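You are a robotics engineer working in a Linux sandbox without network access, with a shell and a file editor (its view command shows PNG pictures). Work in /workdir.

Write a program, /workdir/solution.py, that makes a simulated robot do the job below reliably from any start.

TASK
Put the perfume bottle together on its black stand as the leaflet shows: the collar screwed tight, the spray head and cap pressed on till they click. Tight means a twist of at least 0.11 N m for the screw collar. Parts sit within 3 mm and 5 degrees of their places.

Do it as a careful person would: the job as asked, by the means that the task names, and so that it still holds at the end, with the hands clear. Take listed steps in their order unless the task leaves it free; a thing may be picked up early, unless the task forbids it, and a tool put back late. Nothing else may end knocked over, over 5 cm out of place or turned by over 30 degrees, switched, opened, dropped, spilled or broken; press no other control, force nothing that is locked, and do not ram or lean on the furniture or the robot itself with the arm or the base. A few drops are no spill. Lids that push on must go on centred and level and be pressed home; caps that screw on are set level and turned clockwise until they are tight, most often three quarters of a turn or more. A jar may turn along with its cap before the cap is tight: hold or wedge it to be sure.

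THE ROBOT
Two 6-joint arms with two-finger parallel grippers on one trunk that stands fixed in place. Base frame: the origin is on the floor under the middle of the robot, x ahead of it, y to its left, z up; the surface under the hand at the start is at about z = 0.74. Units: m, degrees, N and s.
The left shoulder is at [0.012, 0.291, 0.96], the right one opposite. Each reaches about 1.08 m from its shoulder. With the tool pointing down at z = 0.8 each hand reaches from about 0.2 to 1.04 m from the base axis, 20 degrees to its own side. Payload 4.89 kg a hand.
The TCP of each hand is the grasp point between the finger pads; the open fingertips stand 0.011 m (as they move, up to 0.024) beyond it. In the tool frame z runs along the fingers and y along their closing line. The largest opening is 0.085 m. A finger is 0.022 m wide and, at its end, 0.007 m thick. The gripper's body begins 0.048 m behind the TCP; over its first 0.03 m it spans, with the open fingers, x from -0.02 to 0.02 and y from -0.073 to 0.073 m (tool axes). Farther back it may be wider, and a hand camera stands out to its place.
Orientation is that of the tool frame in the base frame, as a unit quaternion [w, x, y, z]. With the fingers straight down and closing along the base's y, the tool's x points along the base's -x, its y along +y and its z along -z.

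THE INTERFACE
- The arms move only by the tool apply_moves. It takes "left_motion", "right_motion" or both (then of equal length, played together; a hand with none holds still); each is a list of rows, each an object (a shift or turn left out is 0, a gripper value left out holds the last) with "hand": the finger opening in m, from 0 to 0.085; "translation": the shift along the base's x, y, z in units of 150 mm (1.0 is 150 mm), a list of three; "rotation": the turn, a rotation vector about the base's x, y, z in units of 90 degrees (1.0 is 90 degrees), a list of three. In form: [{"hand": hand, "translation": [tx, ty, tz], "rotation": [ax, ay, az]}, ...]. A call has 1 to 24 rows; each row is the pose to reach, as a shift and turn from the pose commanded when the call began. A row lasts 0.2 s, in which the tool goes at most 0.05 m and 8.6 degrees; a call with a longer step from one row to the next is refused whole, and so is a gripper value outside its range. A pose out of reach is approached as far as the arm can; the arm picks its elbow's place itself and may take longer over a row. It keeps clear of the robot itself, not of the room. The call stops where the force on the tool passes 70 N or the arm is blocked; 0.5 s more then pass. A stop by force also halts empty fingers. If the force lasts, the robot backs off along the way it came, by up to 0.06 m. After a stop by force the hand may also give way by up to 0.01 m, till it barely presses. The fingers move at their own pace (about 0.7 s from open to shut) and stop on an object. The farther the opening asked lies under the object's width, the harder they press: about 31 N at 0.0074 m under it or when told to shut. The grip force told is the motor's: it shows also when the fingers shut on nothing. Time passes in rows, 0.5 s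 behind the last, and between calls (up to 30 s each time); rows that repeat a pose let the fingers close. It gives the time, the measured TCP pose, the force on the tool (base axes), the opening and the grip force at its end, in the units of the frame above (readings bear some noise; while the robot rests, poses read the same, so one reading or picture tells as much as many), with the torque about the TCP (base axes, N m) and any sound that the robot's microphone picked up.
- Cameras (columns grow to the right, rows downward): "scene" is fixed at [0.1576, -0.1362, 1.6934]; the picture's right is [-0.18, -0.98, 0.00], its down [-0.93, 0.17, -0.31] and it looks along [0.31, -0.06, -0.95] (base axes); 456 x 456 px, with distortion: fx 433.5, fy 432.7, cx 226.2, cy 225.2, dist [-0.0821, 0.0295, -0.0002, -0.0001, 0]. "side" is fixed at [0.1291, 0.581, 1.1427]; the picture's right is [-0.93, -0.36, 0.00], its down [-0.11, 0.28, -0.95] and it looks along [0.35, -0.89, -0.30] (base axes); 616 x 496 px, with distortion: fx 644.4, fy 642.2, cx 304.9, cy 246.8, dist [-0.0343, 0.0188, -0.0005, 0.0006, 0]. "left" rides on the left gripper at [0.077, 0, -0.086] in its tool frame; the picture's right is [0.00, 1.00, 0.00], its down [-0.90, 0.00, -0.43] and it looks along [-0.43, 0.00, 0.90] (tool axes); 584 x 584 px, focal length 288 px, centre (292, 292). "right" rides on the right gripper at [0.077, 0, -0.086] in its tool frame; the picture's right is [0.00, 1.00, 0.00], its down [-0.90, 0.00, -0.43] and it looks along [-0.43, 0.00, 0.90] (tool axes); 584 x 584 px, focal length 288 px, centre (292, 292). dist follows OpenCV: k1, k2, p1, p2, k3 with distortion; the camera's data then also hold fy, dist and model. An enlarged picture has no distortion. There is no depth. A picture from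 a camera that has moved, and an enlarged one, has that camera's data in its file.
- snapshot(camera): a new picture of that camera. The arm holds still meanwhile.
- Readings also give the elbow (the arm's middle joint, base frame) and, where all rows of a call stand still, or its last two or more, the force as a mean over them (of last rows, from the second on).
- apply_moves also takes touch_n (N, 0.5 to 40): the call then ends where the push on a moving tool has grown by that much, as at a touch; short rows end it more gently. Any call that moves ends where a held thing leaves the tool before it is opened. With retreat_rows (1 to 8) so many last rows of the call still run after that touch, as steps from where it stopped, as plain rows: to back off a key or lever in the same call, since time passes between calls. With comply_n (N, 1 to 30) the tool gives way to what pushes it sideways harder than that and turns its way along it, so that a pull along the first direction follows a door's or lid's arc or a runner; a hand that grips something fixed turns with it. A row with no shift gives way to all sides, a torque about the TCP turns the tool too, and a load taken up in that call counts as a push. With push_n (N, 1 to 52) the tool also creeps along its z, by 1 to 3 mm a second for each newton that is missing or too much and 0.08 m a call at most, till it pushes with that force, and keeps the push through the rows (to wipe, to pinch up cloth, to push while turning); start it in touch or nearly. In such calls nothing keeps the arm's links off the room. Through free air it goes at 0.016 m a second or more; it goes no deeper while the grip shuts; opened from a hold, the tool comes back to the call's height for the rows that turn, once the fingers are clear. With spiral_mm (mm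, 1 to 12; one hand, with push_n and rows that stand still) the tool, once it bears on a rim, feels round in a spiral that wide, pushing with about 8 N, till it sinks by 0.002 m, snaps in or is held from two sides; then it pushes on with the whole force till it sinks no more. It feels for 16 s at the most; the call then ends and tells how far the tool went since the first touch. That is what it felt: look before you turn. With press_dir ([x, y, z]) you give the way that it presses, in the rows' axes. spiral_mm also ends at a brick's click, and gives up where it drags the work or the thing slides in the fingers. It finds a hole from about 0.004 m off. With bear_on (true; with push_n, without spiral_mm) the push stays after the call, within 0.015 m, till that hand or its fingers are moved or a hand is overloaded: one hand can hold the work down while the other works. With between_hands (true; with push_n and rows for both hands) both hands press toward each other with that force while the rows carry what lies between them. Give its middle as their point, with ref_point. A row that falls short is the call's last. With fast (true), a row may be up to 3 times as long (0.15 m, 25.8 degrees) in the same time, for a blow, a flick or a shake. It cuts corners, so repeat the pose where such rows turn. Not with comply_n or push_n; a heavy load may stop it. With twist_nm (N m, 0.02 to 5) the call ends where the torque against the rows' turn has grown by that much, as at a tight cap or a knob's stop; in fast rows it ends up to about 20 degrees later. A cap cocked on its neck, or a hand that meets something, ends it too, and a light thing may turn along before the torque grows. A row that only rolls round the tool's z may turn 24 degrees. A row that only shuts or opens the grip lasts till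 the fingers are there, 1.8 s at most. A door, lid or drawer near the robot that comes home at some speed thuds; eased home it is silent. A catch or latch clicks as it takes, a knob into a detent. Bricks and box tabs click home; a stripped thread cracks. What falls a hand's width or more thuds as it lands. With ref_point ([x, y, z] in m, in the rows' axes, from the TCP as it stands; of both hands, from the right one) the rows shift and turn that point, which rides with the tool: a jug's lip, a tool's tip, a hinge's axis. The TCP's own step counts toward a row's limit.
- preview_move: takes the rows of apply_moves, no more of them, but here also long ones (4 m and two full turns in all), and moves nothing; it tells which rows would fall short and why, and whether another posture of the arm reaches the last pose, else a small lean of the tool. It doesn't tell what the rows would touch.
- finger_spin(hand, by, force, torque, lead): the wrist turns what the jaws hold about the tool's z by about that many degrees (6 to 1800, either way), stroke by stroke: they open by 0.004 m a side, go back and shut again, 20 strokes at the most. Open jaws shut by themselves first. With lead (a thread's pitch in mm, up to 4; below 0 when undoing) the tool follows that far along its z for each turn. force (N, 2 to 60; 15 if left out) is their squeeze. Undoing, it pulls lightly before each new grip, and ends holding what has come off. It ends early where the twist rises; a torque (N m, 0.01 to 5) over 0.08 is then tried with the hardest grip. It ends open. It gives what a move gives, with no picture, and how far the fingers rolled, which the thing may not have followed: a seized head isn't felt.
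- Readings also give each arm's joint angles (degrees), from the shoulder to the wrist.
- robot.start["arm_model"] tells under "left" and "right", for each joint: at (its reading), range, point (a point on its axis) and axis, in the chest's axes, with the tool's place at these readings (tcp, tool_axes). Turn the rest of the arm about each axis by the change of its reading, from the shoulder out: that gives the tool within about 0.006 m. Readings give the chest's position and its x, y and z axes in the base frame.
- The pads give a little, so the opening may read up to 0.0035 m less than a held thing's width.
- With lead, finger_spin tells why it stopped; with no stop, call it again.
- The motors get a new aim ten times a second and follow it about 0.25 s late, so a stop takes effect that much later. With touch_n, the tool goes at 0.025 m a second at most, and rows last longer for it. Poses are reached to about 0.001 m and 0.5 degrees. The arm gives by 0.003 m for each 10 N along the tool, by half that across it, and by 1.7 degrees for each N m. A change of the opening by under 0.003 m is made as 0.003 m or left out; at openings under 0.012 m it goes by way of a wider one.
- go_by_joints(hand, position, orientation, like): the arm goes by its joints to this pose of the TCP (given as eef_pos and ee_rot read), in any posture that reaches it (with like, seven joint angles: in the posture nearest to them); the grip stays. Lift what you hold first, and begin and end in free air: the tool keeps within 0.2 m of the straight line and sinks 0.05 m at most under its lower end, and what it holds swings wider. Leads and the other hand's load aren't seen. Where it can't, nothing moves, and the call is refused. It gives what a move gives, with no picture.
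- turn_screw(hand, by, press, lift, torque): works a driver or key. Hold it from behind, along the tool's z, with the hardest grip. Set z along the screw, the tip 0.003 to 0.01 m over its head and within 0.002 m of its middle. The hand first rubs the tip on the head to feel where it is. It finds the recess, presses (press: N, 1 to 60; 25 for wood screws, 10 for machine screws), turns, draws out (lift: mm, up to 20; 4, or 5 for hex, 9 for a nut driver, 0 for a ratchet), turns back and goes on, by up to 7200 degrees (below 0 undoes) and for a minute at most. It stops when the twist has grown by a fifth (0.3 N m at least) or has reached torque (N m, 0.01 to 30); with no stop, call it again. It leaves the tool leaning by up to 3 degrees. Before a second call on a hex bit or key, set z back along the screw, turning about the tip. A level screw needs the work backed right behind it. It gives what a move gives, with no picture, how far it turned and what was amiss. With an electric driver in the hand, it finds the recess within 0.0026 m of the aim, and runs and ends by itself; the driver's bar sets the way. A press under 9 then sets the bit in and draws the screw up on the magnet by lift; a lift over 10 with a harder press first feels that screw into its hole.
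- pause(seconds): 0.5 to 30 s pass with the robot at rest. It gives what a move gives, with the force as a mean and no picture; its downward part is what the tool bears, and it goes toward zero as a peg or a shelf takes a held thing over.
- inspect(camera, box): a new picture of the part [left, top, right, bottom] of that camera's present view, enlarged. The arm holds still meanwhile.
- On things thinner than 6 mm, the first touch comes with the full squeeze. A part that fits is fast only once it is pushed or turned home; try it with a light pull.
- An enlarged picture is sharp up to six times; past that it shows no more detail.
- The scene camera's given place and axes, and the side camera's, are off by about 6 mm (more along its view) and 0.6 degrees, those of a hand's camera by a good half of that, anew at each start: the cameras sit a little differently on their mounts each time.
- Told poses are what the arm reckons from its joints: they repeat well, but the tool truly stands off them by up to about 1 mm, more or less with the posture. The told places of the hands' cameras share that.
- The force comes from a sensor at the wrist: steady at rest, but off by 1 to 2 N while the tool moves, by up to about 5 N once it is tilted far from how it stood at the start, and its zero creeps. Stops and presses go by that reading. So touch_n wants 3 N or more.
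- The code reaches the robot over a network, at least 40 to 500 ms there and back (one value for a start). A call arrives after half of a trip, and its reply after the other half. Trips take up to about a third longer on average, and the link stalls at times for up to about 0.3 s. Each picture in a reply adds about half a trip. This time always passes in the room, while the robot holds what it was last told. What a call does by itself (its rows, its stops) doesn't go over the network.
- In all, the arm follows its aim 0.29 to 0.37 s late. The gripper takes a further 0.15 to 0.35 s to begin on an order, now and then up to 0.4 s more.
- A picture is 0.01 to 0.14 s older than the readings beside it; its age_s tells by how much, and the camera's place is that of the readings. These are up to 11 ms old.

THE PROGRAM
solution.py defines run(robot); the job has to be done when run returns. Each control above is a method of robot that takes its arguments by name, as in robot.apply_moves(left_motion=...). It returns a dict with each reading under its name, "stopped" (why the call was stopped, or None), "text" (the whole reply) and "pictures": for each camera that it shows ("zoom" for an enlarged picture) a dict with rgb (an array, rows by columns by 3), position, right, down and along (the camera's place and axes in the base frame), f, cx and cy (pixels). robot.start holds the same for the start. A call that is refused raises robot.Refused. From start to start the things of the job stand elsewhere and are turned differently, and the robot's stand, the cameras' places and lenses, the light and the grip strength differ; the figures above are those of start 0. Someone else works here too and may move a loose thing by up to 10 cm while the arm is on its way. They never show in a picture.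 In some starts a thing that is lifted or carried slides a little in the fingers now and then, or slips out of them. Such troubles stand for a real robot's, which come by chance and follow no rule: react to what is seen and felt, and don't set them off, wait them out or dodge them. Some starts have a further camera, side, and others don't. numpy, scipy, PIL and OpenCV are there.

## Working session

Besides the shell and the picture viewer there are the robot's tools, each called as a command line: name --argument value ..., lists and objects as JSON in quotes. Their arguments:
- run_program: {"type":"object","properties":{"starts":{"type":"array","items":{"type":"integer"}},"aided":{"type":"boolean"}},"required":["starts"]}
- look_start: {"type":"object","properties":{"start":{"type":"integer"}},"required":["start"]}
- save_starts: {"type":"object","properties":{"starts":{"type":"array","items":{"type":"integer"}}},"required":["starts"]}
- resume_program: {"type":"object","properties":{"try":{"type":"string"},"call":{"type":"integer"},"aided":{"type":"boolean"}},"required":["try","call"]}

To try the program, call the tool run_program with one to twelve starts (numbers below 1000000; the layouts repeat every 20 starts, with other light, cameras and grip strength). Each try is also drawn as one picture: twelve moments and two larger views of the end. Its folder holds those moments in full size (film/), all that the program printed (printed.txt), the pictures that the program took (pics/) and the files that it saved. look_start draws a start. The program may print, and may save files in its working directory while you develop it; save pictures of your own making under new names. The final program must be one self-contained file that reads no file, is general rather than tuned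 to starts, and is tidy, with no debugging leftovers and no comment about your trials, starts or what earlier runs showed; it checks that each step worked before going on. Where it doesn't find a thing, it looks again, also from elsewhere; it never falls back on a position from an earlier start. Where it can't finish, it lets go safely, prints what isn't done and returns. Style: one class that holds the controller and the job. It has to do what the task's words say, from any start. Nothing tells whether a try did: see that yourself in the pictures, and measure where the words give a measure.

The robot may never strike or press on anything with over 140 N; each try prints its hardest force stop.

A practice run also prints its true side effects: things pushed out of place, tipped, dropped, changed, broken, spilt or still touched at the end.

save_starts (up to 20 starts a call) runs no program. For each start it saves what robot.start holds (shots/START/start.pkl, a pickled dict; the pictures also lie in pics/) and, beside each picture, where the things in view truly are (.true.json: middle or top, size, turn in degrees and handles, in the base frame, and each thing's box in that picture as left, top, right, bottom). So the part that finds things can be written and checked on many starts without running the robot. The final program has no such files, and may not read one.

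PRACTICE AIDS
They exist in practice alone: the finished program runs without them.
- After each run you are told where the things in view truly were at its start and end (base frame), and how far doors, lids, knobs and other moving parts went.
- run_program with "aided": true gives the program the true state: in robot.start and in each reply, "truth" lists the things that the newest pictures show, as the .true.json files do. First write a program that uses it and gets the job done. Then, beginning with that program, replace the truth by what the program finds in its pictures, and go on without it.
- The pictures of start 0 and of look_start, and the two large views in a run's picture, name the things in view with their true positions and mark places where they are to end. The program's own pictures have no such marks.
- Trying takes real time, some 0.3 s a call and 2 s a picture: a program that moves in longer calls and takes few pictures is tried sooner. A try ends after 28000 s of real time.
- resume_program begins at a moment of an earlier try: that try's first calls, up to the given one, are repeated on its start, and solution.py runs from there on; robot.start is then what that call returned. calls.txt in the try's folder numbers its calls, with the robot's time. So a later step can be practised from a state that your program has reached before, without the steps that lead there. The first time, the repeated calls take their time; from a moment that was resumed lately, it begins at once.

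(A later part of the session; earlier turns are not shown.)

```bash
cd /workdir/dev && cat mk ed.py sm lg && cat p1_vision.py
```

```text
#!/bin/bash
# mk dev|final
cd /workdir/dev
if [ "$1" = final ]; then cat p1_vision.py p2_ctrl.py | grep -v '# dev$' > ../solution.py; else cat p1_vision.py p2_ctrl.py p3_debug.py $2 > ../solution.py; fi
python -m py_compile ../solution.py && wc -l ../solution.py
import re
def method(name,new,f='p2_ctrl.py',after=None):
    """replace (or insert after another) a method / function"""
    s=open(f).read()
    ind='    ' if f.startswith('p2') else ''
    pat=lambda n: re.compile(r'^'+ind+r'def '+n+r'\(.*?\n(?=\n+'+(r'(    [d#@]|\S)' if ind else r'\S')+r'|\Z)',re.S|re.M)
    new=new.strip('\n')+'\n' if new else ''
    m=pat(name).search(s)
    if m: s=s[:m.start()-(0 if new else 1 if ind else 2)]+new+s[m.end():]
    else:
        m=pat(after).search(s); s=s[:m.end()]+('\n' if ind else '\n\n')+new+s[m.end():]
    open(f,'w').write(s)
def sub(a,b,f='p2_ctrl.py'):
    s=open(f).read(); assert s.count(a)==1,(s.count(a),a); open(f,'w').write(s.replace(a,b))
#!/usr/bin/env python3
"""sm RUNNO : one summary per start"""
import sys,glob,re
for d in sorted(glob.glob(f'/workdir/runs/{sys.argv[1]}_start*'),key=lambda d:int(d.split('start')[1])):
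    L=open(d+'/log.txt').read().split('\n'); out=[]; n=0; tq=[]; last={}
    for l in L:
        w=l.split()
        if l.startswith('#'):
            n=int(w[0][1:])
            if 'thud' in l: out.append(f'THUD#{n}')
            m=re.search(r'(stopped[^|]*|out of reach)',l)
            if m and 'TOUCH' not in l and 'torque grew' not in l: out.append(f'[#{n} {m[0][:90]}]')
        elif l.startswith('GAP'):
            if abs(float(w[2]))>1: out.append(f'gap:{w[1]}{w[2]}#{n}')
        elif l.startswith('MOUNT 5'): out.append('cal'+w[-1])
        elif l.startswith('turned'): out.append('turn%d'%float(w[1]))
        elif l.startswith('torque'): tq.append(float(w[1]))
        elif l.startswith('>> screw'): out.append('tq%s'%sorted(tq)[-3:])
        elif l.startswith('CLICK'): out.append(w[1]+'-click' if w[2]=='True' else w[1]+'-NOCLICK')
        elif l.startswith('>> check') and 'None true' in l: out.append(f'NOCHECK:{w[2]}#{n}')
        elif l.startswith('>>') and 'False' in l: out.append(f'{w[1]}:{w[2]}:False#{n}')
        elif l.startswith('>> measure_load'):
            v=[float(x) for x in re.findall(r'-?\d+\.\d*',l)]
            if w[4] in last:
                dv=[round(a-b,1) for a,b in zip(v,last[w[4]])]
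                if max(abs(x) for x in dv)>1.3: out.append(f'slid:{w[4]}(x{dv[0]} z{dv[2]} r{dv[4]})#{n}')
            last[w[4]]=v
        elif 'Error' in l and not 'raise' in l or 'Refused' in l: out.append(l[-120:])
        elif l.startswith(('Traceback','Not done')): out.append(l[-90:])
    print(d.split('/')[-1],n,' '.join(out))
#!/bin/bash
# lg RUN from to [width]
f=/workdir/runs/${1/_/_start}/log.txt
awk -v a=$2 -v b=$3 '/^#[0-9]/{n=substr($1,2)+0} n>=a&&n<=b' $f | cut -c1-${4:-200}
"""Puts the refillable perfume bottle together on its stand.

Lengths are in mm and angles in degrees; they are converted at the robot's interface.
A pose is a 4 x 4 matrix. A part's frame has its origin in the middle of its foot, z up.
A hand's frame has its origin at the TCP and equals the base's axes when the fingers
point down and close along y, so its camera is on the -x side.
"""
import functools
import itertools
from types import SimpleNamespace

import cv2
import numpy as np
from numpy.linalg import inv, norm
from scipy.optimize import least_squares
from scipy.spatial.transform import Rotation

# Oblongs: how much longer than wide each half is, and the radius where the corners' rounding begins.
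OBLONGS = {"tray": (10, 70), "sheet": (61.5, 140)}

# Each thing is made of sections (radius, height) swept round a circle, a square or an oblong.
# A third figure marks a corner that does not show as a clean edge.
SECTIONS = {
    "leaflet": [("sheet", [(0, 0), (148.5, 0), (148.5, 100, 0), (0, 100)])],
    "tray": [("tray", [(0, 0), (85, 0, 0), (85, 13), (81, 13.5), (81, 4, 0), (0, 4)])],
    "holder": [("round", [(3.5, 0, 0), (7.7, 0), (7.7, 90), (3.5, 90, 0)])],
    "stand": [("square", [(0, 0), (33, 0, 0), (32.7, 18.6), (31.5, 20, 0), (18.45, 20),
                          (17.25, 18.3), (17.3, 8, 0), (0, 8)])],
    "flask": [("square", [(0, 0), (17, 1), (17, 71), (0, 72)]),
              ("round", [(5.5, 71.9), (8.15, 71.9), (8.15, 88.3, 0), (7.67, 89), (6.24, 89),
                         (5.5, 88.1)])],
    "sleeve": [("square", [(17.5, 1.3), (19.5, 0, 0), (21.45, 1.3), (21.45, 58.7),
                           (19.5, 60, 0), (17.5, 58.7)])],
    "plate": [("square", [(22, 4, 0), (22, 1), (24.6, 0), (24.6, 4.2), (24.6, 9.5),
                          (24.2, 10.8), (12, 11, 0), (12, 4, 0)]),
              ("round", [(9.5, 4), (8.6, 4.7), (8.6, 10), (9.57, 11), (20, 11, 0), (20, 4, 0)])],
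    "seal": [("round", [(3.3, 0), (4.5, 0), (5.2, 0.8), (5.2, 6), (8, 6), (8, 11), (4.15, 11),
                        (3.3, 9.85)])],
    "pump": [("round", [(0, 0), (1.4, 1), (1.4, 66), (3, 69), (3, 84), (7.75, 84), (7.75, 87),
                        (5, 87), (5, 94.4), (4.4, 95), (1.83, 95), (1.83, 101.3), (1.3, 102),
                        (0, 102)])],
    "collar": [("round", [(8.56, 0.8), (9.4, 0), (12.25, 0), (12.3, 18.2), (11.5, 19),
                          (5.35, 19), (5.35, 17.2), (8.56, 17.2, 0)])],
    "band": [("round", [(12.95, 0.9), (13.75, 0), (17.85, 0), (17.85, 6), (16.85, 7),
                        (13.75, 7), (12.95, 6.2)])],
    "head": [("round", [(0, 6), (2.1, 6, 0), (2.1, 0.9), (3, 0), (6.47, 0), (6.47, 12.2),
                        (5.67, 13), (0, 13)])],
    "cap": [("round", [(0, 35), (12.9, 35, 0), (12.9, 1.2), (14, 0), (16.9, 0), (16.9, 36.5),
                       (13.9, 39.5), (8.95, 39.75), (0, 39.75)])],
}

# Height of each part's foot over the table in the finished bottle, in the leaflet's order.
SEAT = {"stand": 0, "flask": 8.3, "sleeve": 20, "plate": 76.5, "seal": 91.3, "pump": 18.3,
        "collar": 88.2, "band": 87.5, "head": 113.2, "cap": 95.3}

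# Lowest and highest hue, saturation and brightness of the parts.
COLOURS = {"flask": ((-180, 0, 90), (180, 0.4, 256)), "sleeve": ((-40, 0.25, 40), (15, 1, 256)),
           "plate": ((-180, 0, 80), (180, 1, 256)), "seal": ((-15, 0.5, 40), (18, 1, 256)),
           "pump": ((-180, 0, 100), (180, 0.33, 256)), "collar": ((20, 0.1, 70), (75, 1, 256)),
           "band": ((-180, 0, 0), (180, 0.42, 140)), "head": ((-180, 0, 100), (180, 0.33, 256)),
           "cap": ((-40, 0.15, 50), (25, 1, 256))}


def frame(position=(0, 0, 0), turn=(0, 0, 0)):
    """The pose with this position and rotation vector."""
    pose = np.eye(4)
    pose[:3, :3] = cv2.Rodrigues(np.radians(np.asarray(turn, float)))[0]
    pose[:3, 3] = position
    return pose


def level(position, yaw=0):
    return frame(position, (0, 0, yaw))


def raised(pose, height):
    return frame((0, 0, height)) @ pose


def at_height(pose, z):
    return raised(pose, z - pose[2, 3])


def carry(pose, points):
    return np.asarray(points) @ pose[:3, :3].T + pose[:3, 3]


def turn_of(pose):
    return Rotation.from_matrix(pose[:3, :3]).as_rotvec(degrees=True)


def blend(start, end, share):
    change = inv(start) @ end
    return start @ frame(change[:3, 3] * share, turn_of(change) * share)


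def yaw_of(pose):
    return np.degrees(np.arctan2(-pose[0, 1], pose[1, 1]))


def tilt_of(pose):
    return np.degrees(np.arccos(np.clip(pose[2, 2], -1, 1)))


def wrap(angle, period=360):
    return (angle + period / 2) % period - period / 2


def is_round(name):
    return SECTIONS[name][0][0] == "round"


def size_of(name):
    """Half width and height."""
    return np.max([corner[:2] for _, section in SECTIONS[name] for corner in section], axis=0)


def finger_reach(opening):
    """How far the fingertips stand beyond the TCP."""
    return np.interp(opening, [0, 13, 25, 36, 50, 66, 85], [24, 24.4, 23.8, 23, 21, 17.5, 11])


def sweep(kind, radius):
    """Points and tangents of one loop of edge, as complex numbers."""
    if kind == "round":
        ring = np.exp(2j * np.pi * np.linspace(0, 1, int(16 + 3 * radius), endpoint=False))
        return ring * radius, ring * 1j
    span = 0.8 if kind in OBLONGS else 0.9
    side = radius * (1 + 1j * np.linspace(-span, span, min(24, int(6 + radius * 0.8))))
    quarters = np.repeat(1j ** np.arange(4), len(side))
    points = np.tile(side, 4) * quarters
    if kind in OBLONGS:
        points += points.real * OBLONGS[kind][0] / radius
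    return points, quarters * 1j


@functools.lru_cache(maxsize=None)
def distance_maps(name):
    """Signed distance from each section, in cells of 0.1 mm with a border of 15 mm."""
    maps = []
    for kind, section in SECTIONS[name]:
        corners = np.int32([(round(c[0] * 10), round(c[1] * 10) + 150) for c in section])
        solid = cv2.fillPoly(np.zeros(corners.max(0)[::-1] + 150, np.uint8), [corners], 1)
        outer, inner = (cv2.distanceTransform(m, cv2.DIST_L2, 5) for m in (1 - solid, solid))
        maps.append((kind, (outer - inner) / 10))
    return maps


def distance(name, pose, points):
    """Signed distance of points from a thing; true up to 15 mm."""
    x, y, z = np.moveaxis(carry(inv(pose), points), -1, 0)
    nearest = np.inf
    for kind, cells in distance_maps(name):
        if kind == "round":
            radius = np.hypot(x, y)
        elif kind == "square":
            radius = np.maximum(abs(x), abs(y))
        else:
            longer, core = OBLONGS[kind]
            radius = core + np.hypot((abs(x) - core - longer).clip(0), (abs(y) - core).clip(0))
        rows = np.clip(z * 10 + 150.5, 0, cells.shape[0] - 1).astype(int)
        columns = np.clip(radius * 10 + 0.5, 0, cells.shape[1] - 1).astype(int)
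        nearest = np.minimum(nearest, cells[rows, columns])
    return nearest


def edges_of(name, eye):
    """Points and tangents of a thing's edges and of its flanks seen from eye, in its frame."""
    points, tangents = [], []
    for kind, section in SECTIONS[name]:
        for corner, following in zip(section, section[1:] + section[:1]):
            if len(corner) > 2 or corner[0] == 0:
                continue
            radius, z = corner
            loop, along = sweep(kind, radius)
            points.append(np.c_[loop.real, loop.imag, np.full(len(loop), z)])
            tangents.append(np.c_[along.real, along.imag, np.zeros(len(loop))])
            rise = abs(following[1] - z)
            if len(following) > 2 or abs(following[0] - radius) > 0.2 or rise < 3.5:
                continue
            if kind == "round":
                half = np.arccos(min(1, radius / max(np.hypot(*eye[:2]), 1e-6)))
                feet = radius * np.exp(1j * (np.arctan2(eye[1], eye[0]) + np.array([half, -half])))
            else:
                feet = radius * (1 + 1j) * 1j ** np.arange(4)
            heights = np.linspace(z, following[1], int(4 + rise * 0.3))[1:-1]
            points.append([(foot.real, foot.imag, h) for foot in feet for h in heights])
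            tangents.append([(0, 0, 1)] * len(points[-1]))
    return np.vstack(points), np.vstack(tangents)


def make_view(picture, table=0):
    """A picture without distortion, with its camera's told pose over the table."""
    f, cx, cy = picture["f"], picture["cx"], picture["cy"]
    lens = np.array([[f, 0, cx], [0, picture.get("fy", f), cy], [0, 0, 1]], float)
    rgb = np.ascontiguousarray(picture["rgb"], np.uint8)
    if picture.get("dist") is not None:
        rgb = cv2.undistort(rgb, lens, np.array(picture["dist"], float))
    axes = Rotation.from_matrix(np.c_[picture["right"], picture["down"], picture["along"]])
    camera = frame(np.array(picture["position"]) * 1000 - (0, 0, table),
                   axes.as_rotvec(degrees=True))
    return {"rgb": rgb, "smooth": cv2.GaussianBlur(np.float32(rgb), (0, 0), 0.8), "lens": lens,
            "camera": camera, "fields": {}}


def project(view, points):
    seen = carry(inv(view["camera"]), points) @ view["lens"].T
    return seen[..., :2] / np.maximum(seen[..., 2:], 1)


def pixel_size(view, point):
    return max(carry(inv(view["camera"]), point)[2], 1) / view["lens"][0, 0]


def plane_map(view, origin, axes):
    """Homography from a grid with this origin and these two steps to the picture."""
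    to_camera = inv(view["camera"])
    return view["lens"] @ np.c_[to_camera[:3, :3] @ axes, carry(to_camera, origin)]


def in_picture(view, pose, points, tangents):
    """Pixels and edge normals of a thing's edge points."""
    pixels = project(view, carry(pose, points))
    along = project(view, carry(pose, points + tangents * 0.1)) - pixels
    along /= norm(along, axis=1, keepdims=True) + 1e-12
    return pixels, along[:, ::-1] * (1, -1)


def outline(view, model, pose):
    """The edge points and tangents of a model that the view can show.

    A model lists (name, pose in the model, counts); what does not count only hides.
    """
    eye = carry(inv(pose), view["camera"][:3, 3])
    points, tangents = [], []
    for name, place, counts in model:
        if counts:
            own_points, own_tangents = edges_of(name, carry(inv(place), eye))
            points.append(carry(place, own_points))
            tangents.append(own_tangents @ place[:3, :3].T)
    points, tangents = np.vstack(points), np.vstack(tangents)
    rays = (eye - points) / norm(eye - points, axis=1, keepdims=True)
    steps = points[:, None] + rays[:, None] * np.geomspace(0.35, 170, 50)[:, None]
    hidden = np.zeros(steps.shape[:2], bool)
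    for name, place, _ in model:
        hidden |= distance(name, place, steps) < -0.15
    if "hand" in view:
        steps = carry(inv(view["hand"]) @ pose, steps)
        beyond = abs(steps[..., 1]) - view["opening"] / 2
        hidden |= ((abs(steps[..., 0]) < 11.3) & (beyond > -0.25) & (beyond < 15)
                   & (steps[..., 2] > -finger_reach(view["opening"]) - 0.5))
        if view["load"] and view["load"][0] != model[0][0]:
            hidden |= distance(*view["load"], steps) < 1
    shown = ~hidden.any(1)
    return points[shown], tangents[shown]


def edge_field(view, shrink):
    """For twelve directions, how clearly each pixel lies on an edge across that direction."""
    if shrink not in view["fields"]:
        image = cv2.resize(np.float32(view["rgb"]), None, fx=1 / shrink, fy=1 / shrink,
                           interpolation=cv2.INTER_AREA)
        gx, gy = cv2.Scharr(image, -1, 1, 0) / 32, cv2.Scharr(image, -1, 0, 1) / 32
        xx, yy, xy = (gx * gx).sum(2), (gy * gy).sum(2), (gx * gy).sum(2)
        total = xx + yy + cv2.GaussianBlur(xx + yy, (0, 0), 2) / 2 + 1 + image.mean(2) / 12
        angles = np.float32(np.arange(12) * np.pi / 6)
        view["fields"][shrink] = [((xx - yy) * np.cos(a) + 2 * xy * np.sin(a)) / total
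                                  for a in angles]
    return view["fields"][shrink]


def search(view, model, guess, reach, step, axes=np.eye(3)[:, :2]):
    """The best (score, pose) among shifts of the guess in a plane."""
    points, tangents = outline(view, model, guess)
    if len(points) < 12:
        return 0, guess
    some = np.linspace(0, len(points) - 1, min(len(points), 120)).astype(int)
    _, normals = in_picture(view, guess, points[some], tangents[some])
    points = carry(guess, points[some])
    pixel = pixel_size(view, points.mean(0))
    step = max(step, 0.7 * pixel)
    shrink = max(1, int(step / pixel + 0.3))
    field, count = edge_field(view, shrink), int(np.ceil(reach / step))
    to_small = np.array([[1, 0, (1 - shrink) / 2], [0, 1, (1 - shrink) / 2], [0, 0, shrink]])
    grid = to_small @ plane_map(view, points[0], axes * step)
    origins = carry(inv(view["camera"]), points - axes.sum(1) * count * step)
    directions = np.round(np.arctan2(normals[:, 1], normals[:, 0]) * 12 / np.pi).astype(int) % 12
    scores = 0
    for origin, direction in zip(origins @ (to_small @ view["lens"]).T, directions):
        grid[:, 2] = origin
        scores += cv2.warpPerspective(field[direction], grid, (2 * count + 1,) * 2,
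                                      flags=cv2.INTER_LINEAR | cv2.WARP_INVERSE_MAP)
    _, best, _, cell = cv2.minMaxLoc(scores)
    return best / len(points), frame(axes @ (np.array(cell) - count) * step) @ guess


def nearest_edges(view, pixels, normals, window):
    """How far along each normal the picture has an edge, and how clear it is."""
    offsets = np.arange(-window - 2, window + 2.1, 0.5)
    profile = 0
    for aside in range(-2, 3):
        start = pixels + aside * normals[:, ::-1] * (1, -1)
        line = np.float32(start[:, None] + offsets[:, None] * normals[:, None])
        profile += cv2.remap(view["smooth"], line, None, cv2.INTER_LINEAR,
                             borderMode=cv2.BORDER_REPLICATE) / 5
    slope = norm(profile[:, 2:] - profile[:, :-2], axis=2)
    slope /= np.sqrt(0.2 + profile.mean((1, 2))[:, None] / 150)
    before, here, after = slope[:, :-2], slope[:, 1:-1], slope[:, 2:]
    within = ((pixels > 2) & (pixels < np.array(view["rgb"].shape[1::-1]) - 3)).all(1)
    peak = (here > before) & (here >= after) & (here > 1.3) & within[:, None]
    places = offsets[2:-2] + peak * (before - after) / np.minimum(before - 2 * here + after, -1e-6) / 4
    clarity = peak * here / (here + 4)
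    pick = np.arange(len(pixels)), (clarity * np.exp(-(places / window) ** 2)).argmax(1)
    return places[pick], clarity[pick]


def refine(views, model, poses, slack, start):
    """Finds the values for which the model best lies on the edges, and gives (score, values).

    poses(values) lists the model's pose in each view; slack holds the values' likely sizes,
    and start is how far off the edges may be at first.
    """
    values, stiffness = np.zeros(len(slack)), np.diag(1 / np.array(slack, float) ** 2)
    for stage, share in enumerate((1, 1, 0.7, 0.5, 0.35, 0.25, 0, 0)):
        present = poses(values)
        nudged = zip(*(poses(values + small) for small in np.eye(len(slack)) / 100))
        if stage in (0, 3):
            outlines = [outline(view, model, pose) for view, pose in zip(views, present)]
        matrix, pull, score = stiffness.copy(), -stiffness @ values, 0
        for view, pose, others, (points, tangents) in zip(views, present, nudged, outlines):
            if len(points) < 12:
                continue
            pixel = pixel_size(view, carry(pose, points.mean(0)))
            window = max(1.5, 0.2 / pixel, share * start / pixel)
            pixels, normals = in_picture(view, pose, points, tangents)
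            offsets, clarity = nearest_edges(view, pixels, normals, window)
            weights = clarity / (1 + (1.5 * offsets / window) ** 2) ** 2 / window ** 2
            rates = np.array([((project(view, carry(other, points)) - pixels) * normals).sum(1)
                              for other in others]) * 100
            matrix += rates * weights @ rates.T
            pull += rates * weights @ offsets
            score += np.mean(clarity * np.exp(-(offsets / window) ** 4)) / len(views)
        values = values + np.linalg.solve(matrix, pull)
    return score, values


def fit(views, model, pose, slack, pivot=None, start=0.8):
    """Fits a pose to the views; slack holds the likely shifts and turns in the pivot's axes."""
    pivot = frame(pose[:3, 3]) if pivot is None else pivot
    local = inv(pivot) @ pose

    def poses(values):
        return [pivot @ frame(values[:3], values[3:]) @ local] * len(views)

    score, values = refine(views, model, poses, slack, start)
    return score, poses(values)[0]


def alone(name):
    """The model of one thing."""
    return [(name, np.eye(4), True)]


def stacked(name, built, counting=()):
    """The model of the bottle as built so far, in the frame of its part name."""
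    return alone(name) + [(other, frame((0, 0, SEAT[other] - SEAT[name])), other in counting)
                          for other in built if other != name]



def match(view, model, guesses, reach, slack=None, pivot=None):
    """Searches round each guess, fits the likeliest and lists (score, pose), the best first."""
    step = max(0.3, reach / 30)
    if slack is None:
        turns = not all(is_round(name) for name, _, counts in model if counts)
        slack = (min(3, reach), min(3, reach), 0.01, 0.01, 0.01, 5 if turns else 0.01)
    rough = best_first(search(view, model, guess, reach, step) for guess in guesses)
    return best_first(fit([view], model, pose, slack, pivot, 2.5 * step) for _, pose in rough[:8])


def best_first(candidates):
    return sorted(candidates, key=lambda candidate: -candidate[0])


def spun(name, pose, spread=45, step=6):
    """The pose turned both ways about its own axis, as far as that shows on the thing."""
    yaws = [0] if is_round(name) else np.arange(-spread, spread + 1, step)
    return [pose @ level((0, 0, 0), yaw) for yaw in yaws]


def has_colour(view, name, pose):
    radius, height = size_of(name)
    points = np.mgrid[-radius:radius:25j, -radius:radius:25j, max(0, height - 18):height:12j]
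    points = points.reshape(3, -1).T
    pixels = project(view, carry(pose, points[distance(name, np.eye(4), points) < -0.5]))
    colours = cv2.remap(view["smooth"], np.float32(pixels[None]), None, cv2.INTER_LINEAR)
    hue, *rest = cv2.cvtColor(np.median(colours, axis=1, keepdims=True), cv2.COLOR_RGB2HSV)[0, 0]
    return all(low <= value <= high for low, high, value in zip(*COLOURS[name], (wrap(hue), *rest)))


def hand_points(opening):
    """Points on the outside of the fingers, the gripper's body and the camera."""
    tip, gap = -finger_reach(opening), opening / 2
    heights = np.r_[tip:48:4, 48:110:10]
    outer = np.interp(heights, [tip, tip + 7, tip + 35, 36], [gap + 7.5, gap + 14, gap + 20, 72])
    deep = np.interp(heights, [tip + 35, 36, 76, 80], [11, 20, 20, 42])
    points = [(x * half, side * y, z) for z, wide, half in zip(heights, outer, deep)
              for x in np.linspace(-1, 1, 5) for side in (1, -1)
              for y in np.linspace(gap * (z < 48), wide, 5)]
    return np.vstack([points, np.mgrid[-100:-55:5j, -22:22:5j, 68:108:3j].reshape(3, -1).T])


def waiting(name):
    """The model of a part as it waits in its tray."""
    return alone(name) + [("holder", frame((0, 0, -6)), True)] * (name == "pump")


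def solve_mount(sightings, told, stand):
    """The camera's pose on the hand, the stand's pose and the misfit that is left.

    A sighting is the hand's pose and the stand's pose in the camera's frame.
    """
    corners = np.array(list(itertools.product((-25, 25), (-25, 25), [19])))

    def poses(x):
        return told @ frame(x[:3], x[3:6]), stand @ level((x[6], x[7], 0), x[8])

    def misfit(x):
        mount, place = poses(x)
        errors = [x[:6] / (4, 4, 4, 0.5, 0.5, 0.5) * 0.15]
        for hand, seen in sightings:
            a, b = carry(inv(hand @ mount) @ place, corners), carry(seen, corners)
            error = (a[:, :2] / a[:, 2:] - b[:, :2] / b[:, 2:]) * b[:, 2:]
            errors += [error.mean(0), 2 * (error - error.mean(0)).ravel()]
        return np.concatenate(errors)

    best = least_squares(misfit, np.zeros(9))
    return *poses(best.x), abs(best.fun[6:]).max()
```

```bash
cd /workdir/dev && cat p2_ctrl.py
```

```text
HANDS = {"left": 1, "right": -1}
TABLE = 740

# hand: which one fetches the part; rest: its foot's height where it waits in the tray;
# tips and width: the fingertips' height over its foot and its width there; onto: the part
# that guides it; proud: how far over its seat it stops before it is screwed or pressed.
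PARTS = {
    "flask": SimpleNamespace(hand="left", rest=4, tips=42, width=34, onto="stand", proud=0),
    "sleeve": SimpleNamespace(hand="left", rest=4, tips=30, width=43, onto="flask", proud=0),
    "plate": SimpleNamespace(hand="right", rest=11, tips=1, width=49.5, onto="flask", proud=0),
    "seal": SimpleNamespace(hand="left", rest=7, tips=6.7, width=16, onto="flask", proud=0),
    "pump": SimpleNamespace(hand="left", rest=10, tips=87.8, width=10, onto="seal", proud=0),
    "collar": SimpleNamespace(hand="right", rest=4, tips=4, width=24.5, onto="pump", proud=6),
    "band": SimpleNamespace(hand="right", rest=4, tips=1, width=35.8, onto="collar", proud=0),
    "head": SimpleNamespace(hand="right", rest=4, tips=1.5, width=13, onto="pump", proud=6),
    "cap": SimpleNamespace(hand="right", rest=4, tips=14, width=34, onto="collar", proud=1),
}


class BottleAssembler:
    def __init__(self, robot):
        self.robot = robot
        self.state = robot.start
        self.aim = {hand: self.pose(hand) for hand in HANDS}
        self.load = dict.fromkeys(HANDS)
        views = {hand: make_view(robot.start["pictures"][hand], TABLE) for hand in HANDS}
        self.lens = {hand: view["lens"] for hand, view in views.items()}
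        self.mount = {hand: inv(self.pose(hand)) @ view["camera"] for hand, view in views.items()}
        self.trays = {}
        self.stand = None
        self.waiting = {}
        self.holder = None
        self.built = ["stand"]
        self.clicked = False

    # Moving

    def pose(self, hand):
        w, x, y, z = self.state[hand + "_ee_rot"]
        turn = Rotation.from_quat([x, y, z, w]) * Rotation.from_quat([0, 1, 0, 0])
        position = np.array(self.state[hand + "_eef_pos"]) * 1000 - (0, 0, TABLE)
        return frame(position, turn.as_rotvec(degrees=True))

    def opening(self, hand):
        return self.state[hand + "_opening"] * 1000

    def holding(self, hand):
        return self.load[hand] and abs(self.opening(hand) - PARTS[self.load[hand][0]].width) < 3

    def call(self, control, **arguments):
        reply = getattr(self.robot, control)(**arguments)
        self.state = {**self.state, **reply}
        heard = reply["text"].partition("heard:")[2]
        self.clicked |= "snap" in heard or "click" in heard
        return reply

    def move(self, hand, *targets, opening=None, step=45, **options):
        """Goes through the targets and tells whether it got there without a stop."""
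        path = [self.aim[hand]]
        for target in targets + targets[-1:] * ("touch_n" not in options):
            start = path[-1]
            change = inv(start) @ target
            count = int(max(norm(change[:3, 3]) / step, norm(turn_of(change)) / 7.5)) + 1
            path += [blend(start, target, row / count) for row in range(1, count + 1)]
        for poses in np.array_split(path[1:], (len(path) + 22) // 24):
            start = self.aim[hand]
            rows = [{"translation": ((pose - start)[:3, 3] / 150).tolist(),
                     "rotation": (turn_of(pose @ inv(start)) / 90).tolist()} for pose in poses]
            if opening is not None:
                rows[0]["hand"] = min(opening, 85) / 1000
            stopped = self.call("apply_moves", **{hand + "_motion": rows}, **options)["stopped"]
            reached = self.pose(hand)
            if "push_n" in options:
                self.aim[hand] = at_height(reached if stopped else poses[-1],
                                           reached[2, 3] - 0.3 * self.state[hand + "_force"][2])
            elif stopped and "touch_n" in options:
                line, gone = (poses[-1] - start)[:3, 3], (reached - start)[:3, 3]
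                self.aim[hand] = blend(start, poses[-1], gone @ line / (line @ line + 1e-9))
            else:
                self.aim[hand] = reached if stopped else blend(poses[-1], reached, 0.15)
            if stopped:
                return False
        return True

    def grip(self, hand, opening):
        self.call("apply_moves", **{hand + "_motion": [{"hand": min(opening, 85) / 1000}]})

    def twist(self, hand, axis, *angles, **options):
        """Turns about an upright axis through these angles, counted from where the hand is."""
        local = frame(-axis[:3, 3]) @ self.aim[hand]
        yaws = np.concatenate([np.linspace(start, end, int(abs(end - start) / 7.4) + 2)[1:]
                               for start, end in zip((0,) + angles, angles)])
        return self.move(hand, *(level(axis[:3, 3], yaw) @ local for yaw in yaws), **options)

    def travel(self, hand, target, opening=None):
        """Goes to the target by way of a height that clears the work."""
        now = self.pose(hand)
        below = -self.load[hand][1][2, 3] if self.load[hand] else 24
        height = max(max(self.top(), 112) + 20 + below, now[2, 3], target[2, 3])
        if height > now[2, 3] + 3:
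            self.move(hand, at_height(now, min(height, now[2, 3] + 12)), at_height(now, height))
        return self.move(hand, at_height(target, height), target, opening=opening)

    def park(self, hand):
        x, y = self.stand[:2, 3]
        spot = level((x - 50, y + HANDS[hand] * 340, 250))
        if norm((spot - self.pose(hand))[:3, 3]) > 20:
            self.travel(hand, spot)

    def clearance(self, pose, opening, apart_from):
        """How near the hand at this pose comes to the known things."""
        things = [("tray", tray) for tray in self.trays.values()] + list(self.waiting.items())
        things += [(name, raised(self.stand, SEAT[name])) for name in self.built]
        things += [("holder", self.holder)] * (self.holder is not None and apart_from != "pump")
        points = carry(pose, hand_points(opening))
        beside = points.clip((-np.inf, -np.inf, 10))
        return min(distance(name, place, beside if name == "tray" else points).min()
                   for name, place in things if name != apart_from)

    # Seeing

    def look(self, hand, points, margin):
        """An enlarged view of these points from the hand's camera."""
        wide = {"camera": self.pose(hand) @ self.mount[hand], "lens": self.lens[hand]}
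        size = 2 * self.lens[hand][0, 2]
        pixels = project(wide, points)
        spare = margin / min(pixel_size(wide, point) for point in points)
        low, high = np.clip((pixels.min(0) - spare, pixels.max(0) + spare), 0, size)
        half = max(40, (high - low).max() / 2)
        middle = np.clip((low + high) / 2, half, size - half)
        box = [int(edge) for edge in (*(middle - half), *(middle + half))]
        view = make_view(self.call("inspect", camera=hand, box=box)["pictures"]["zoom"])
        view.update(camera=self.pose(hand) @ self.mount[hand], hand=self.pose(hand),
                    opening=self.opening(hand), load=self.load[hand])
        return view

    def look_at(self, hand, name, pose, spare=8):
        radius, height = size_of(name)
        return self.look(hand, carry(pose, [(0, 0, 0), (0, 0, height)]), 1.4 * radius + spare)

    def survey_table(self):
        view = make_view(self.robot.start["pictures"]["scene"], TABLE)
        for hand, side in HANDS.items():
            guesses = [level((x, side * y - 40, 0), yaw) for x in (400, 720) for y in (170, 490)
                       for yaw in range(-180, 0, 4)]
            self.trays[hand] = match(view, alone("tray"), guesses, 165)[0][1]
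        middle = sum(tray[:3, 3] for tray in self.trays.values()) / 2
        guesses = [level(middle + (x, y, 0), yaw) for x in (-50, 50) for y in (-50, 50)
                   for yaw in range(-45, 45, 5)]
        self.stand = match(view, alone("stand"), guesses, 52)[0][1]

    def calibrate(self, hand):
        """Finds how the camera sits on the hand by looking at the stand from several sides."""
        told, free = self.mount[hand], (9, 9, 9, 1, 1, 3)
        for _ in range(4):
            sightings = []
            for turn, ahead, height in ((0, 30, 180), (0, 0, 78), (70, 0, 78), (-70, 0, 78),
                                        (0, 32, 78)):
                target = level(self.stand[:3, 3], turn) @ frame((ahead, 0, height))
                (self.move if sightings else self.travel)(hand, target, opening=85)
                reach = 14 if sightings else 45
                view = self.look(hand, carry(self.stand, [(0, 0, 20)]), 45 + reach)
                ray = carry(self.stand, (0, 0, 19)) - view["camera"][:3, 3]
                guesses = [frame(ray / norm(ray) * farther) @ pose for farther in range(-20, 21, 2)
                           for pose in spun("stand", self.stand, 2 if sightings else 8, 2)]
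                score, seen = match(view, alone("stand"), guesses, reach, free)[0]
                score, seen = fit(view, alone("stand"), seen, free)
                if score < 0.4:
                    break
                sightings.append((view["hand"], inv(view["camera"]) @ seen))
                self.mount[hand], self.stand, misfit = solve_mount(sightings, told, self.stand)
            else:
                if misfit < 0.6:
                    return
            self.search_bottle(hand)
        raise RuntimeError(f"the {hand} camera could not be checked against the stand")

    def survey(self, hand, spot):
        """Looks down on a spot and notes where the hand's waiting parts are."""
        self.travel(hand, level(spot + (30, 0, 220)), opening=85)
        view = self.look(hand, [spot], 150)
        for name, part in PARTS.items():
            if part.hand != hand or name in self.built:
                continue
            tiles = [level(spot + (x, y, part.rest))
                     for x, y in itertools.product(range(-105, 106, 70), repeat=2)]
            found = match(view, waiting(name), [g for tile in tiles for g in spun(name, tile)], 36)
            found = [pose for score, pose in found if score > 0.42 and has_colour(view, name, pose)]
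            if found:
                self.waiting[name] = found[0]
            elif name in self.waiting and abs(self.waiting[name][:2, 3] - spot[:2]).max() < 110:
                del self.waiting[name]
        if "pump" in self.waiting:
            self.holder = at_height(self.waiting["pump"], 4)
        return view

    def floor_under(self, pose):
        foot = pose[:3, 3] * (1, 1, 0) + (0, 0, 2)
        return 4 * any(distance("tray", tray, foot) < 0 for tray in self.trays.values())

    def find(self, name):
        """Gives the part's pose, measured from close by."""
        part = PARTS[name]
        hand, outward = part.hand, 170 * HANDS[part.hand]
        shifts = [(0, 0), (0, outward), (0, 0), (0, -outward), (-140, 0), (-140, -outward)]
        for shift in shifts * 2:
            overview = self.survey(hand, self.trays[hand][:3, 3] + (*shift, 0))
            if not any(shift):
                score, tray = match(overview, alone("tray"), spun("tray", self.trays[hand], 4, 2),
                                    40)[0]
                if score > 0.35:
                    self.trays[hand] = tray
            if name not in self.waiting:
                continue
            pose = self.waiting[name]
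            above = at_height(self.plan_grasp(name, pose)[0], pose[2, 3] + size_of(name)[1] + 40)
            while self.clearance(above, 85, name) < 5:
                above = raised(above, 10)
            self.travel(hand, above, opening=85)
            view = self.look_at(hand, name, pose)
            found = []
            for z in {part.rest, self.floor_under(pose)}:
                score, seen = match(view, waiting(name), spun(name, at_height(pose, z), 3, 3), 8)[0]
                agreement = match(overview, waiting(name), [seen], 0.5)[0][0]
                found.append((score + agreement, score, seen))
            _, score, pose = best_first(found)[0]
            if score > 0.42:
                return pose
            del self.waiting[name]
        raise RuntimeError(f"the {name} was not found")

    def measure_load(self, hand):
        """Sees how the part lies in the fingers and tells whether it is still there."""
        name, held = self.load[hand]
        if not self.holding(hand):
            return False
        view = self.look_at(hand, name, self.pose(hand) @ held)
        pads = view["hand"] @ frame((0, 0, -15))
        slid = [view["hand"] @ raised(held, -slide) for slide in np.arange(0, 14, 0.7)]
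        score, pose = match(view, alone(name), slid, 0.3, (0.4, 0.4, 1, 0.5, 2, 0.5), pads)[0]
        steady = fit(view, alone(name), slid[0], (1, 0.5, 0.4, 0.5, 2, 0.5), pads, 1)
        if steady[0] > score - 0.06:
            score, pose = steady
        if score < 0.5:
            tipped = [pads @ frame(turn=(0, tilt, 0)) @ inv(pads) @ guess
                      for tilt in range(-24, 25, 3) for guess in slid[::3]]
            other = match(view, alone(name), tipped, 9, (2, 0.5, 2, 0.5, 3, 0.5), pads)[0]
            if other[0] > score + 0.08:
                score, pose = other
        self.load[hand] = name, inv(view["hand"]) @ pose
        return score > 0.3

    def locate_bottle(self, hand, coming=None):
        """Measures the bottle's place, with or without the coming part, and gives the view."""
        models = [stacked("stand", self.built, self.built)]
        top = self.top()
        lowest = np.clip(top - 35, 20, 80)
        if coming:
            foot = SEAT[coming] + PARTS[coming].proud
            models.append(models[0] + [(coming, frame((0, 0, foot)), False)])
            top = max(top, foot + size_of(coming)[1])
        view = self.look(hand, carry(self.stand, [(0, 0, lowest), (0, 0, top)]),
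                         45 if lowest < 30 else 34)
        score, stand = best_first(match(view, model, spun("stand", self.stand, 6, 2), 8)[0]
                                  for model in models)[0]
        if score < 0.33:
            return None
        self.stand = level(stand[:3, 3], wrap(yaw_of(stand), 90))
        return view

    def search_bottle(self, hand):
        """Looks for the bottle from higher up, round the place where it was last seen."""
        model = stacked("stand", self.built, self.built)
        for shift in ((0, 0, 0), (-80, 0, 0), (0, 110, 0), (0, -110, 0)):
            spot = self.stand[:3, 3] + shift
            self.travel(hand, level(spot + (20, 0, 215 + self.top() / 2)))
            view = self.look(hand, [spot, spot + (0, 0, self.top())], 150)
            guesses = [pose for x, y in itertools.product(range(-100, 101, 50), repeat=2)
                       for pose in spun("stand", level(spot + (x, y, 0)), step=4)]
            score, stand = match(view, model, guesses, 26)[0]
            if score > 0.33:
                self.stand = stand
                return
        raise RuntimeError("the stand was not found")

    def top(self):
        return max(SEAT[name] + size_of(name)[1] for name in self.built)

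    def check(self, name):
        """Looks at the bottle and gives the pose of the part on it, or None."""
        hand = PARTS[name].hand
        above = max(self.top(), SEAT[name] + size_of(name)[1] + 10) + 30
        for back in (30, 10, 45):
            self.travel(hand, self.stand @ frame((-back, 0, above)), opening=85)
            view = self.locate_bottle(hand, name)
            if view is None:
                self.search_bottle(hand)
                continue
            guesses = [raised(self.stand, SEAT[name] + rise) for rise in np.arange(-2, 20, 0.7)]
            score, pose = match(view, stacked(name, self.built), guesses, 0.3,
                                (0.3, 0.5, 2, 1, 1, 2))[0]
            if score > 0.35:
                return pose
        return None

    # Handling

    def plan_grasp(self, name, pose):
        """The hand's pose and opening that leave the most room round the fingers."""
        part = PARTS[name]
        point = carry(pose, (0, 0, part.tips + finger_reach(part.width)))
        yaw = wrap(yaw_of(self.trays[part.hand] if is_round(name) else pose), 90)
        plans = []
        for turn, spare in itertools.product(range(-90, 91, 15 if is_round(name) else 90), (10, 5)):
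            grasp, opening = level(point, yaw + turn), part.width + spare
            room = min(4, self.clearance(grasp, opening, name))
            plans.append((room + spare / 5 - abs(turn) / 100 - 9 * (abs(yaw + turn) > 110),
                          grasp, opening))
        return best_first(plans)[0][1:]

    def pick(self, name, pose):
        """Takes hold of the part and tells whether that worked."""
        part = PARTS[name]
        hand = part.hand
        grasp, opening = self.plan_grasp(name, pose)
        above = at_height(grasp, pose[2, 3] + size_of(name)[1] + 30)
        self.move(hand, above, opening=opening)
        self.move(hand, grasp, touch_n=5)
        if self.pose(hand)[2, 3] < grasp[2, 3] + 1.5:
            if opening > part.width + 6:
                self.grip(hand, part.width + 3)
            self.grip(hand, 0)
            held = inv(self.pose(hand)) @ pose
            held = frame(held[:3, 3] * (1, 0, 1), (0, np.degrees(np.arcsin(held[0, 2])), 0))
            self.load[hand] = name, held
            if abs(self.opening(hand) - part.width) < 1.3 and self.measure_load(hand):
                self.waiting.pop(name, None)
                self.move(hand, raised(grasp, 90 if name == "pump" else 10), step=10)
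                return True
        self.release(hand)
        return False

    def release(self, hand):
        self.grip(hand, self.opening(hand) + 9)
        self.load[hand] = None

    def put(self, name):
        """Sets the held part on the bottle, unless it is lost on the way."""
        part = PARTS[name]
        hand, top = part.hand, self.top()
        for _ in range(5):
            self.travel(hand, self.stand @ frame((32, 0, top + 18)) @ inv(self.load[hand][1]))
            view = self.locate_bottle(hand)
            if not self.measure_load(hand):
                return
            if view is None:
                self.search_bottle(hand)
                continue
            _, guide = fit(view, stacked(part.onto, self.built), raised(self.stand, SEAT[part.onto]),
                           (0.5, 0.5, 0.01, 0.01, 0.01, 1), start=0.5)
            axis = at_height(guide, 0)
            lowest = axis @ inv(self.load[hand][1])
            seat = raised(lowest, SEAT[name] + part.proud)
            self.move(hand, raised(lowest, top + 15), raised(lowest, top + 8))
            self.move(hand, raised(seat, -4), step=2, touch_n=6)
            for attempt in range(2):
                gap = self.pose(hand)[2, 3] - seat[2, 3]
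                print("GAP", name, round(gap, 1), np.round((self.pose(hand) - seat)[:2, 3], 1))  # dev
                if not self.holding(hand) or gap < 1 and (attempt or name != "head"):
                    return
                swing = 14 if is_round(name) else 1.5
                self.twist(hand, axis, -swing, swing, 0, push_n=8)
            if self.pose(hand)[2, 3] - seat[2, 3] < np.clip(top - SEAT[name] - part.proud - 3, 1, 9):
                return
            self.move(hand, raised(lowest, top + 8), step=5)
        raise RuntimeError(f"the {name} does not go on")

    def screw(self, collar):
        hand = PARTS["collar"].hand
        turned = 0
        for stroke in range(12):
            z = SEAT["collar"] + max(0, 6 - turned / 180) + 7 + finger_reach(24.5)
            if stroke == 0:
                self.move(hand, level((*collar[:2, 3], self.pose(hand)[2, 3]), 75), opening=34)
            self.move(hand, level((*collar[:2, 3], z), 75), step=8)
            self.grip(hand, 0)
            free = self.twist(hand, collar, -160, push_n=11, twist_nm=0.08)
            turned += 75 - yaw_of(self.pose(hand))
            self.release(hand)
            if not free:
                print("turned", turned)
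            if not free and turned > 900:
                break
        self.move(hand, level((*collar[:2, 3], z), 60))
        zero = self.state[hand + "_moment"][2]
        self.grip(hand, 0)
        for _ in range(12):
            self.twist(hand, collar, -6, -6, push_n=12)
            print("torque", round(self.state[hand + "_moment"][2] - zero, 2))
        self.release(hand)

    def press(self, name, pose):
        hand = PARTS[name].hand
        top = level(carry(pose, (0, 0, size_of(name)[1] + finger_reach(0))), yaw_of(self.stand))
        self.move(hand, raised(top, 12), opening=0)
        self.grip(hand, 0)
        self.move(hand, raised(top, -4), step=1.5, touch_n=4)
        for force in (15, 25, 35, 45, 52):
            self.move(hand, *[self.aim[hand]] * 5, push_n=force)
            if self.clicked:
                break
        self.move(hand, raised(top, 10), step=5)

    # The job

    def add(self, name):
        part, pose = PARTS[name], None
        self.clicked = False
        for _ in range(6):
            picked = self.pick(name, self.find(name) if pose is None else pose)
            if picked:
                self.put(name)
                self.release(part.hand)
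            if picked or pose is not None:
                pose = self.check(name)
            if pose is not None and pose[2, 3] < SEAT[name] + part.proud + 2:
                break
        else:
            raise RuntimeError(f"the {name} could not be set in place")
        if name == "collar":
            self.screw(pose)
            self.check(name)
        if name in ("head", "cap"):
            self.press(name, pose)
            print("CLICK", name, self.clicked)  # dev
            self.check(name)
        self.built.append(name)

    def assemble(self):
        self.survey_table()
        self.park("left")
        self.calibrate("right")
        self.park("right")
        self.calibrate("left")
        for name, part in PARTS.items():
            self.park("left" if part.hand == "right" else "right")
            self.add(name)
        self.park("right")


def run(robot):
    BottleAssembler(robot).assemble()
```

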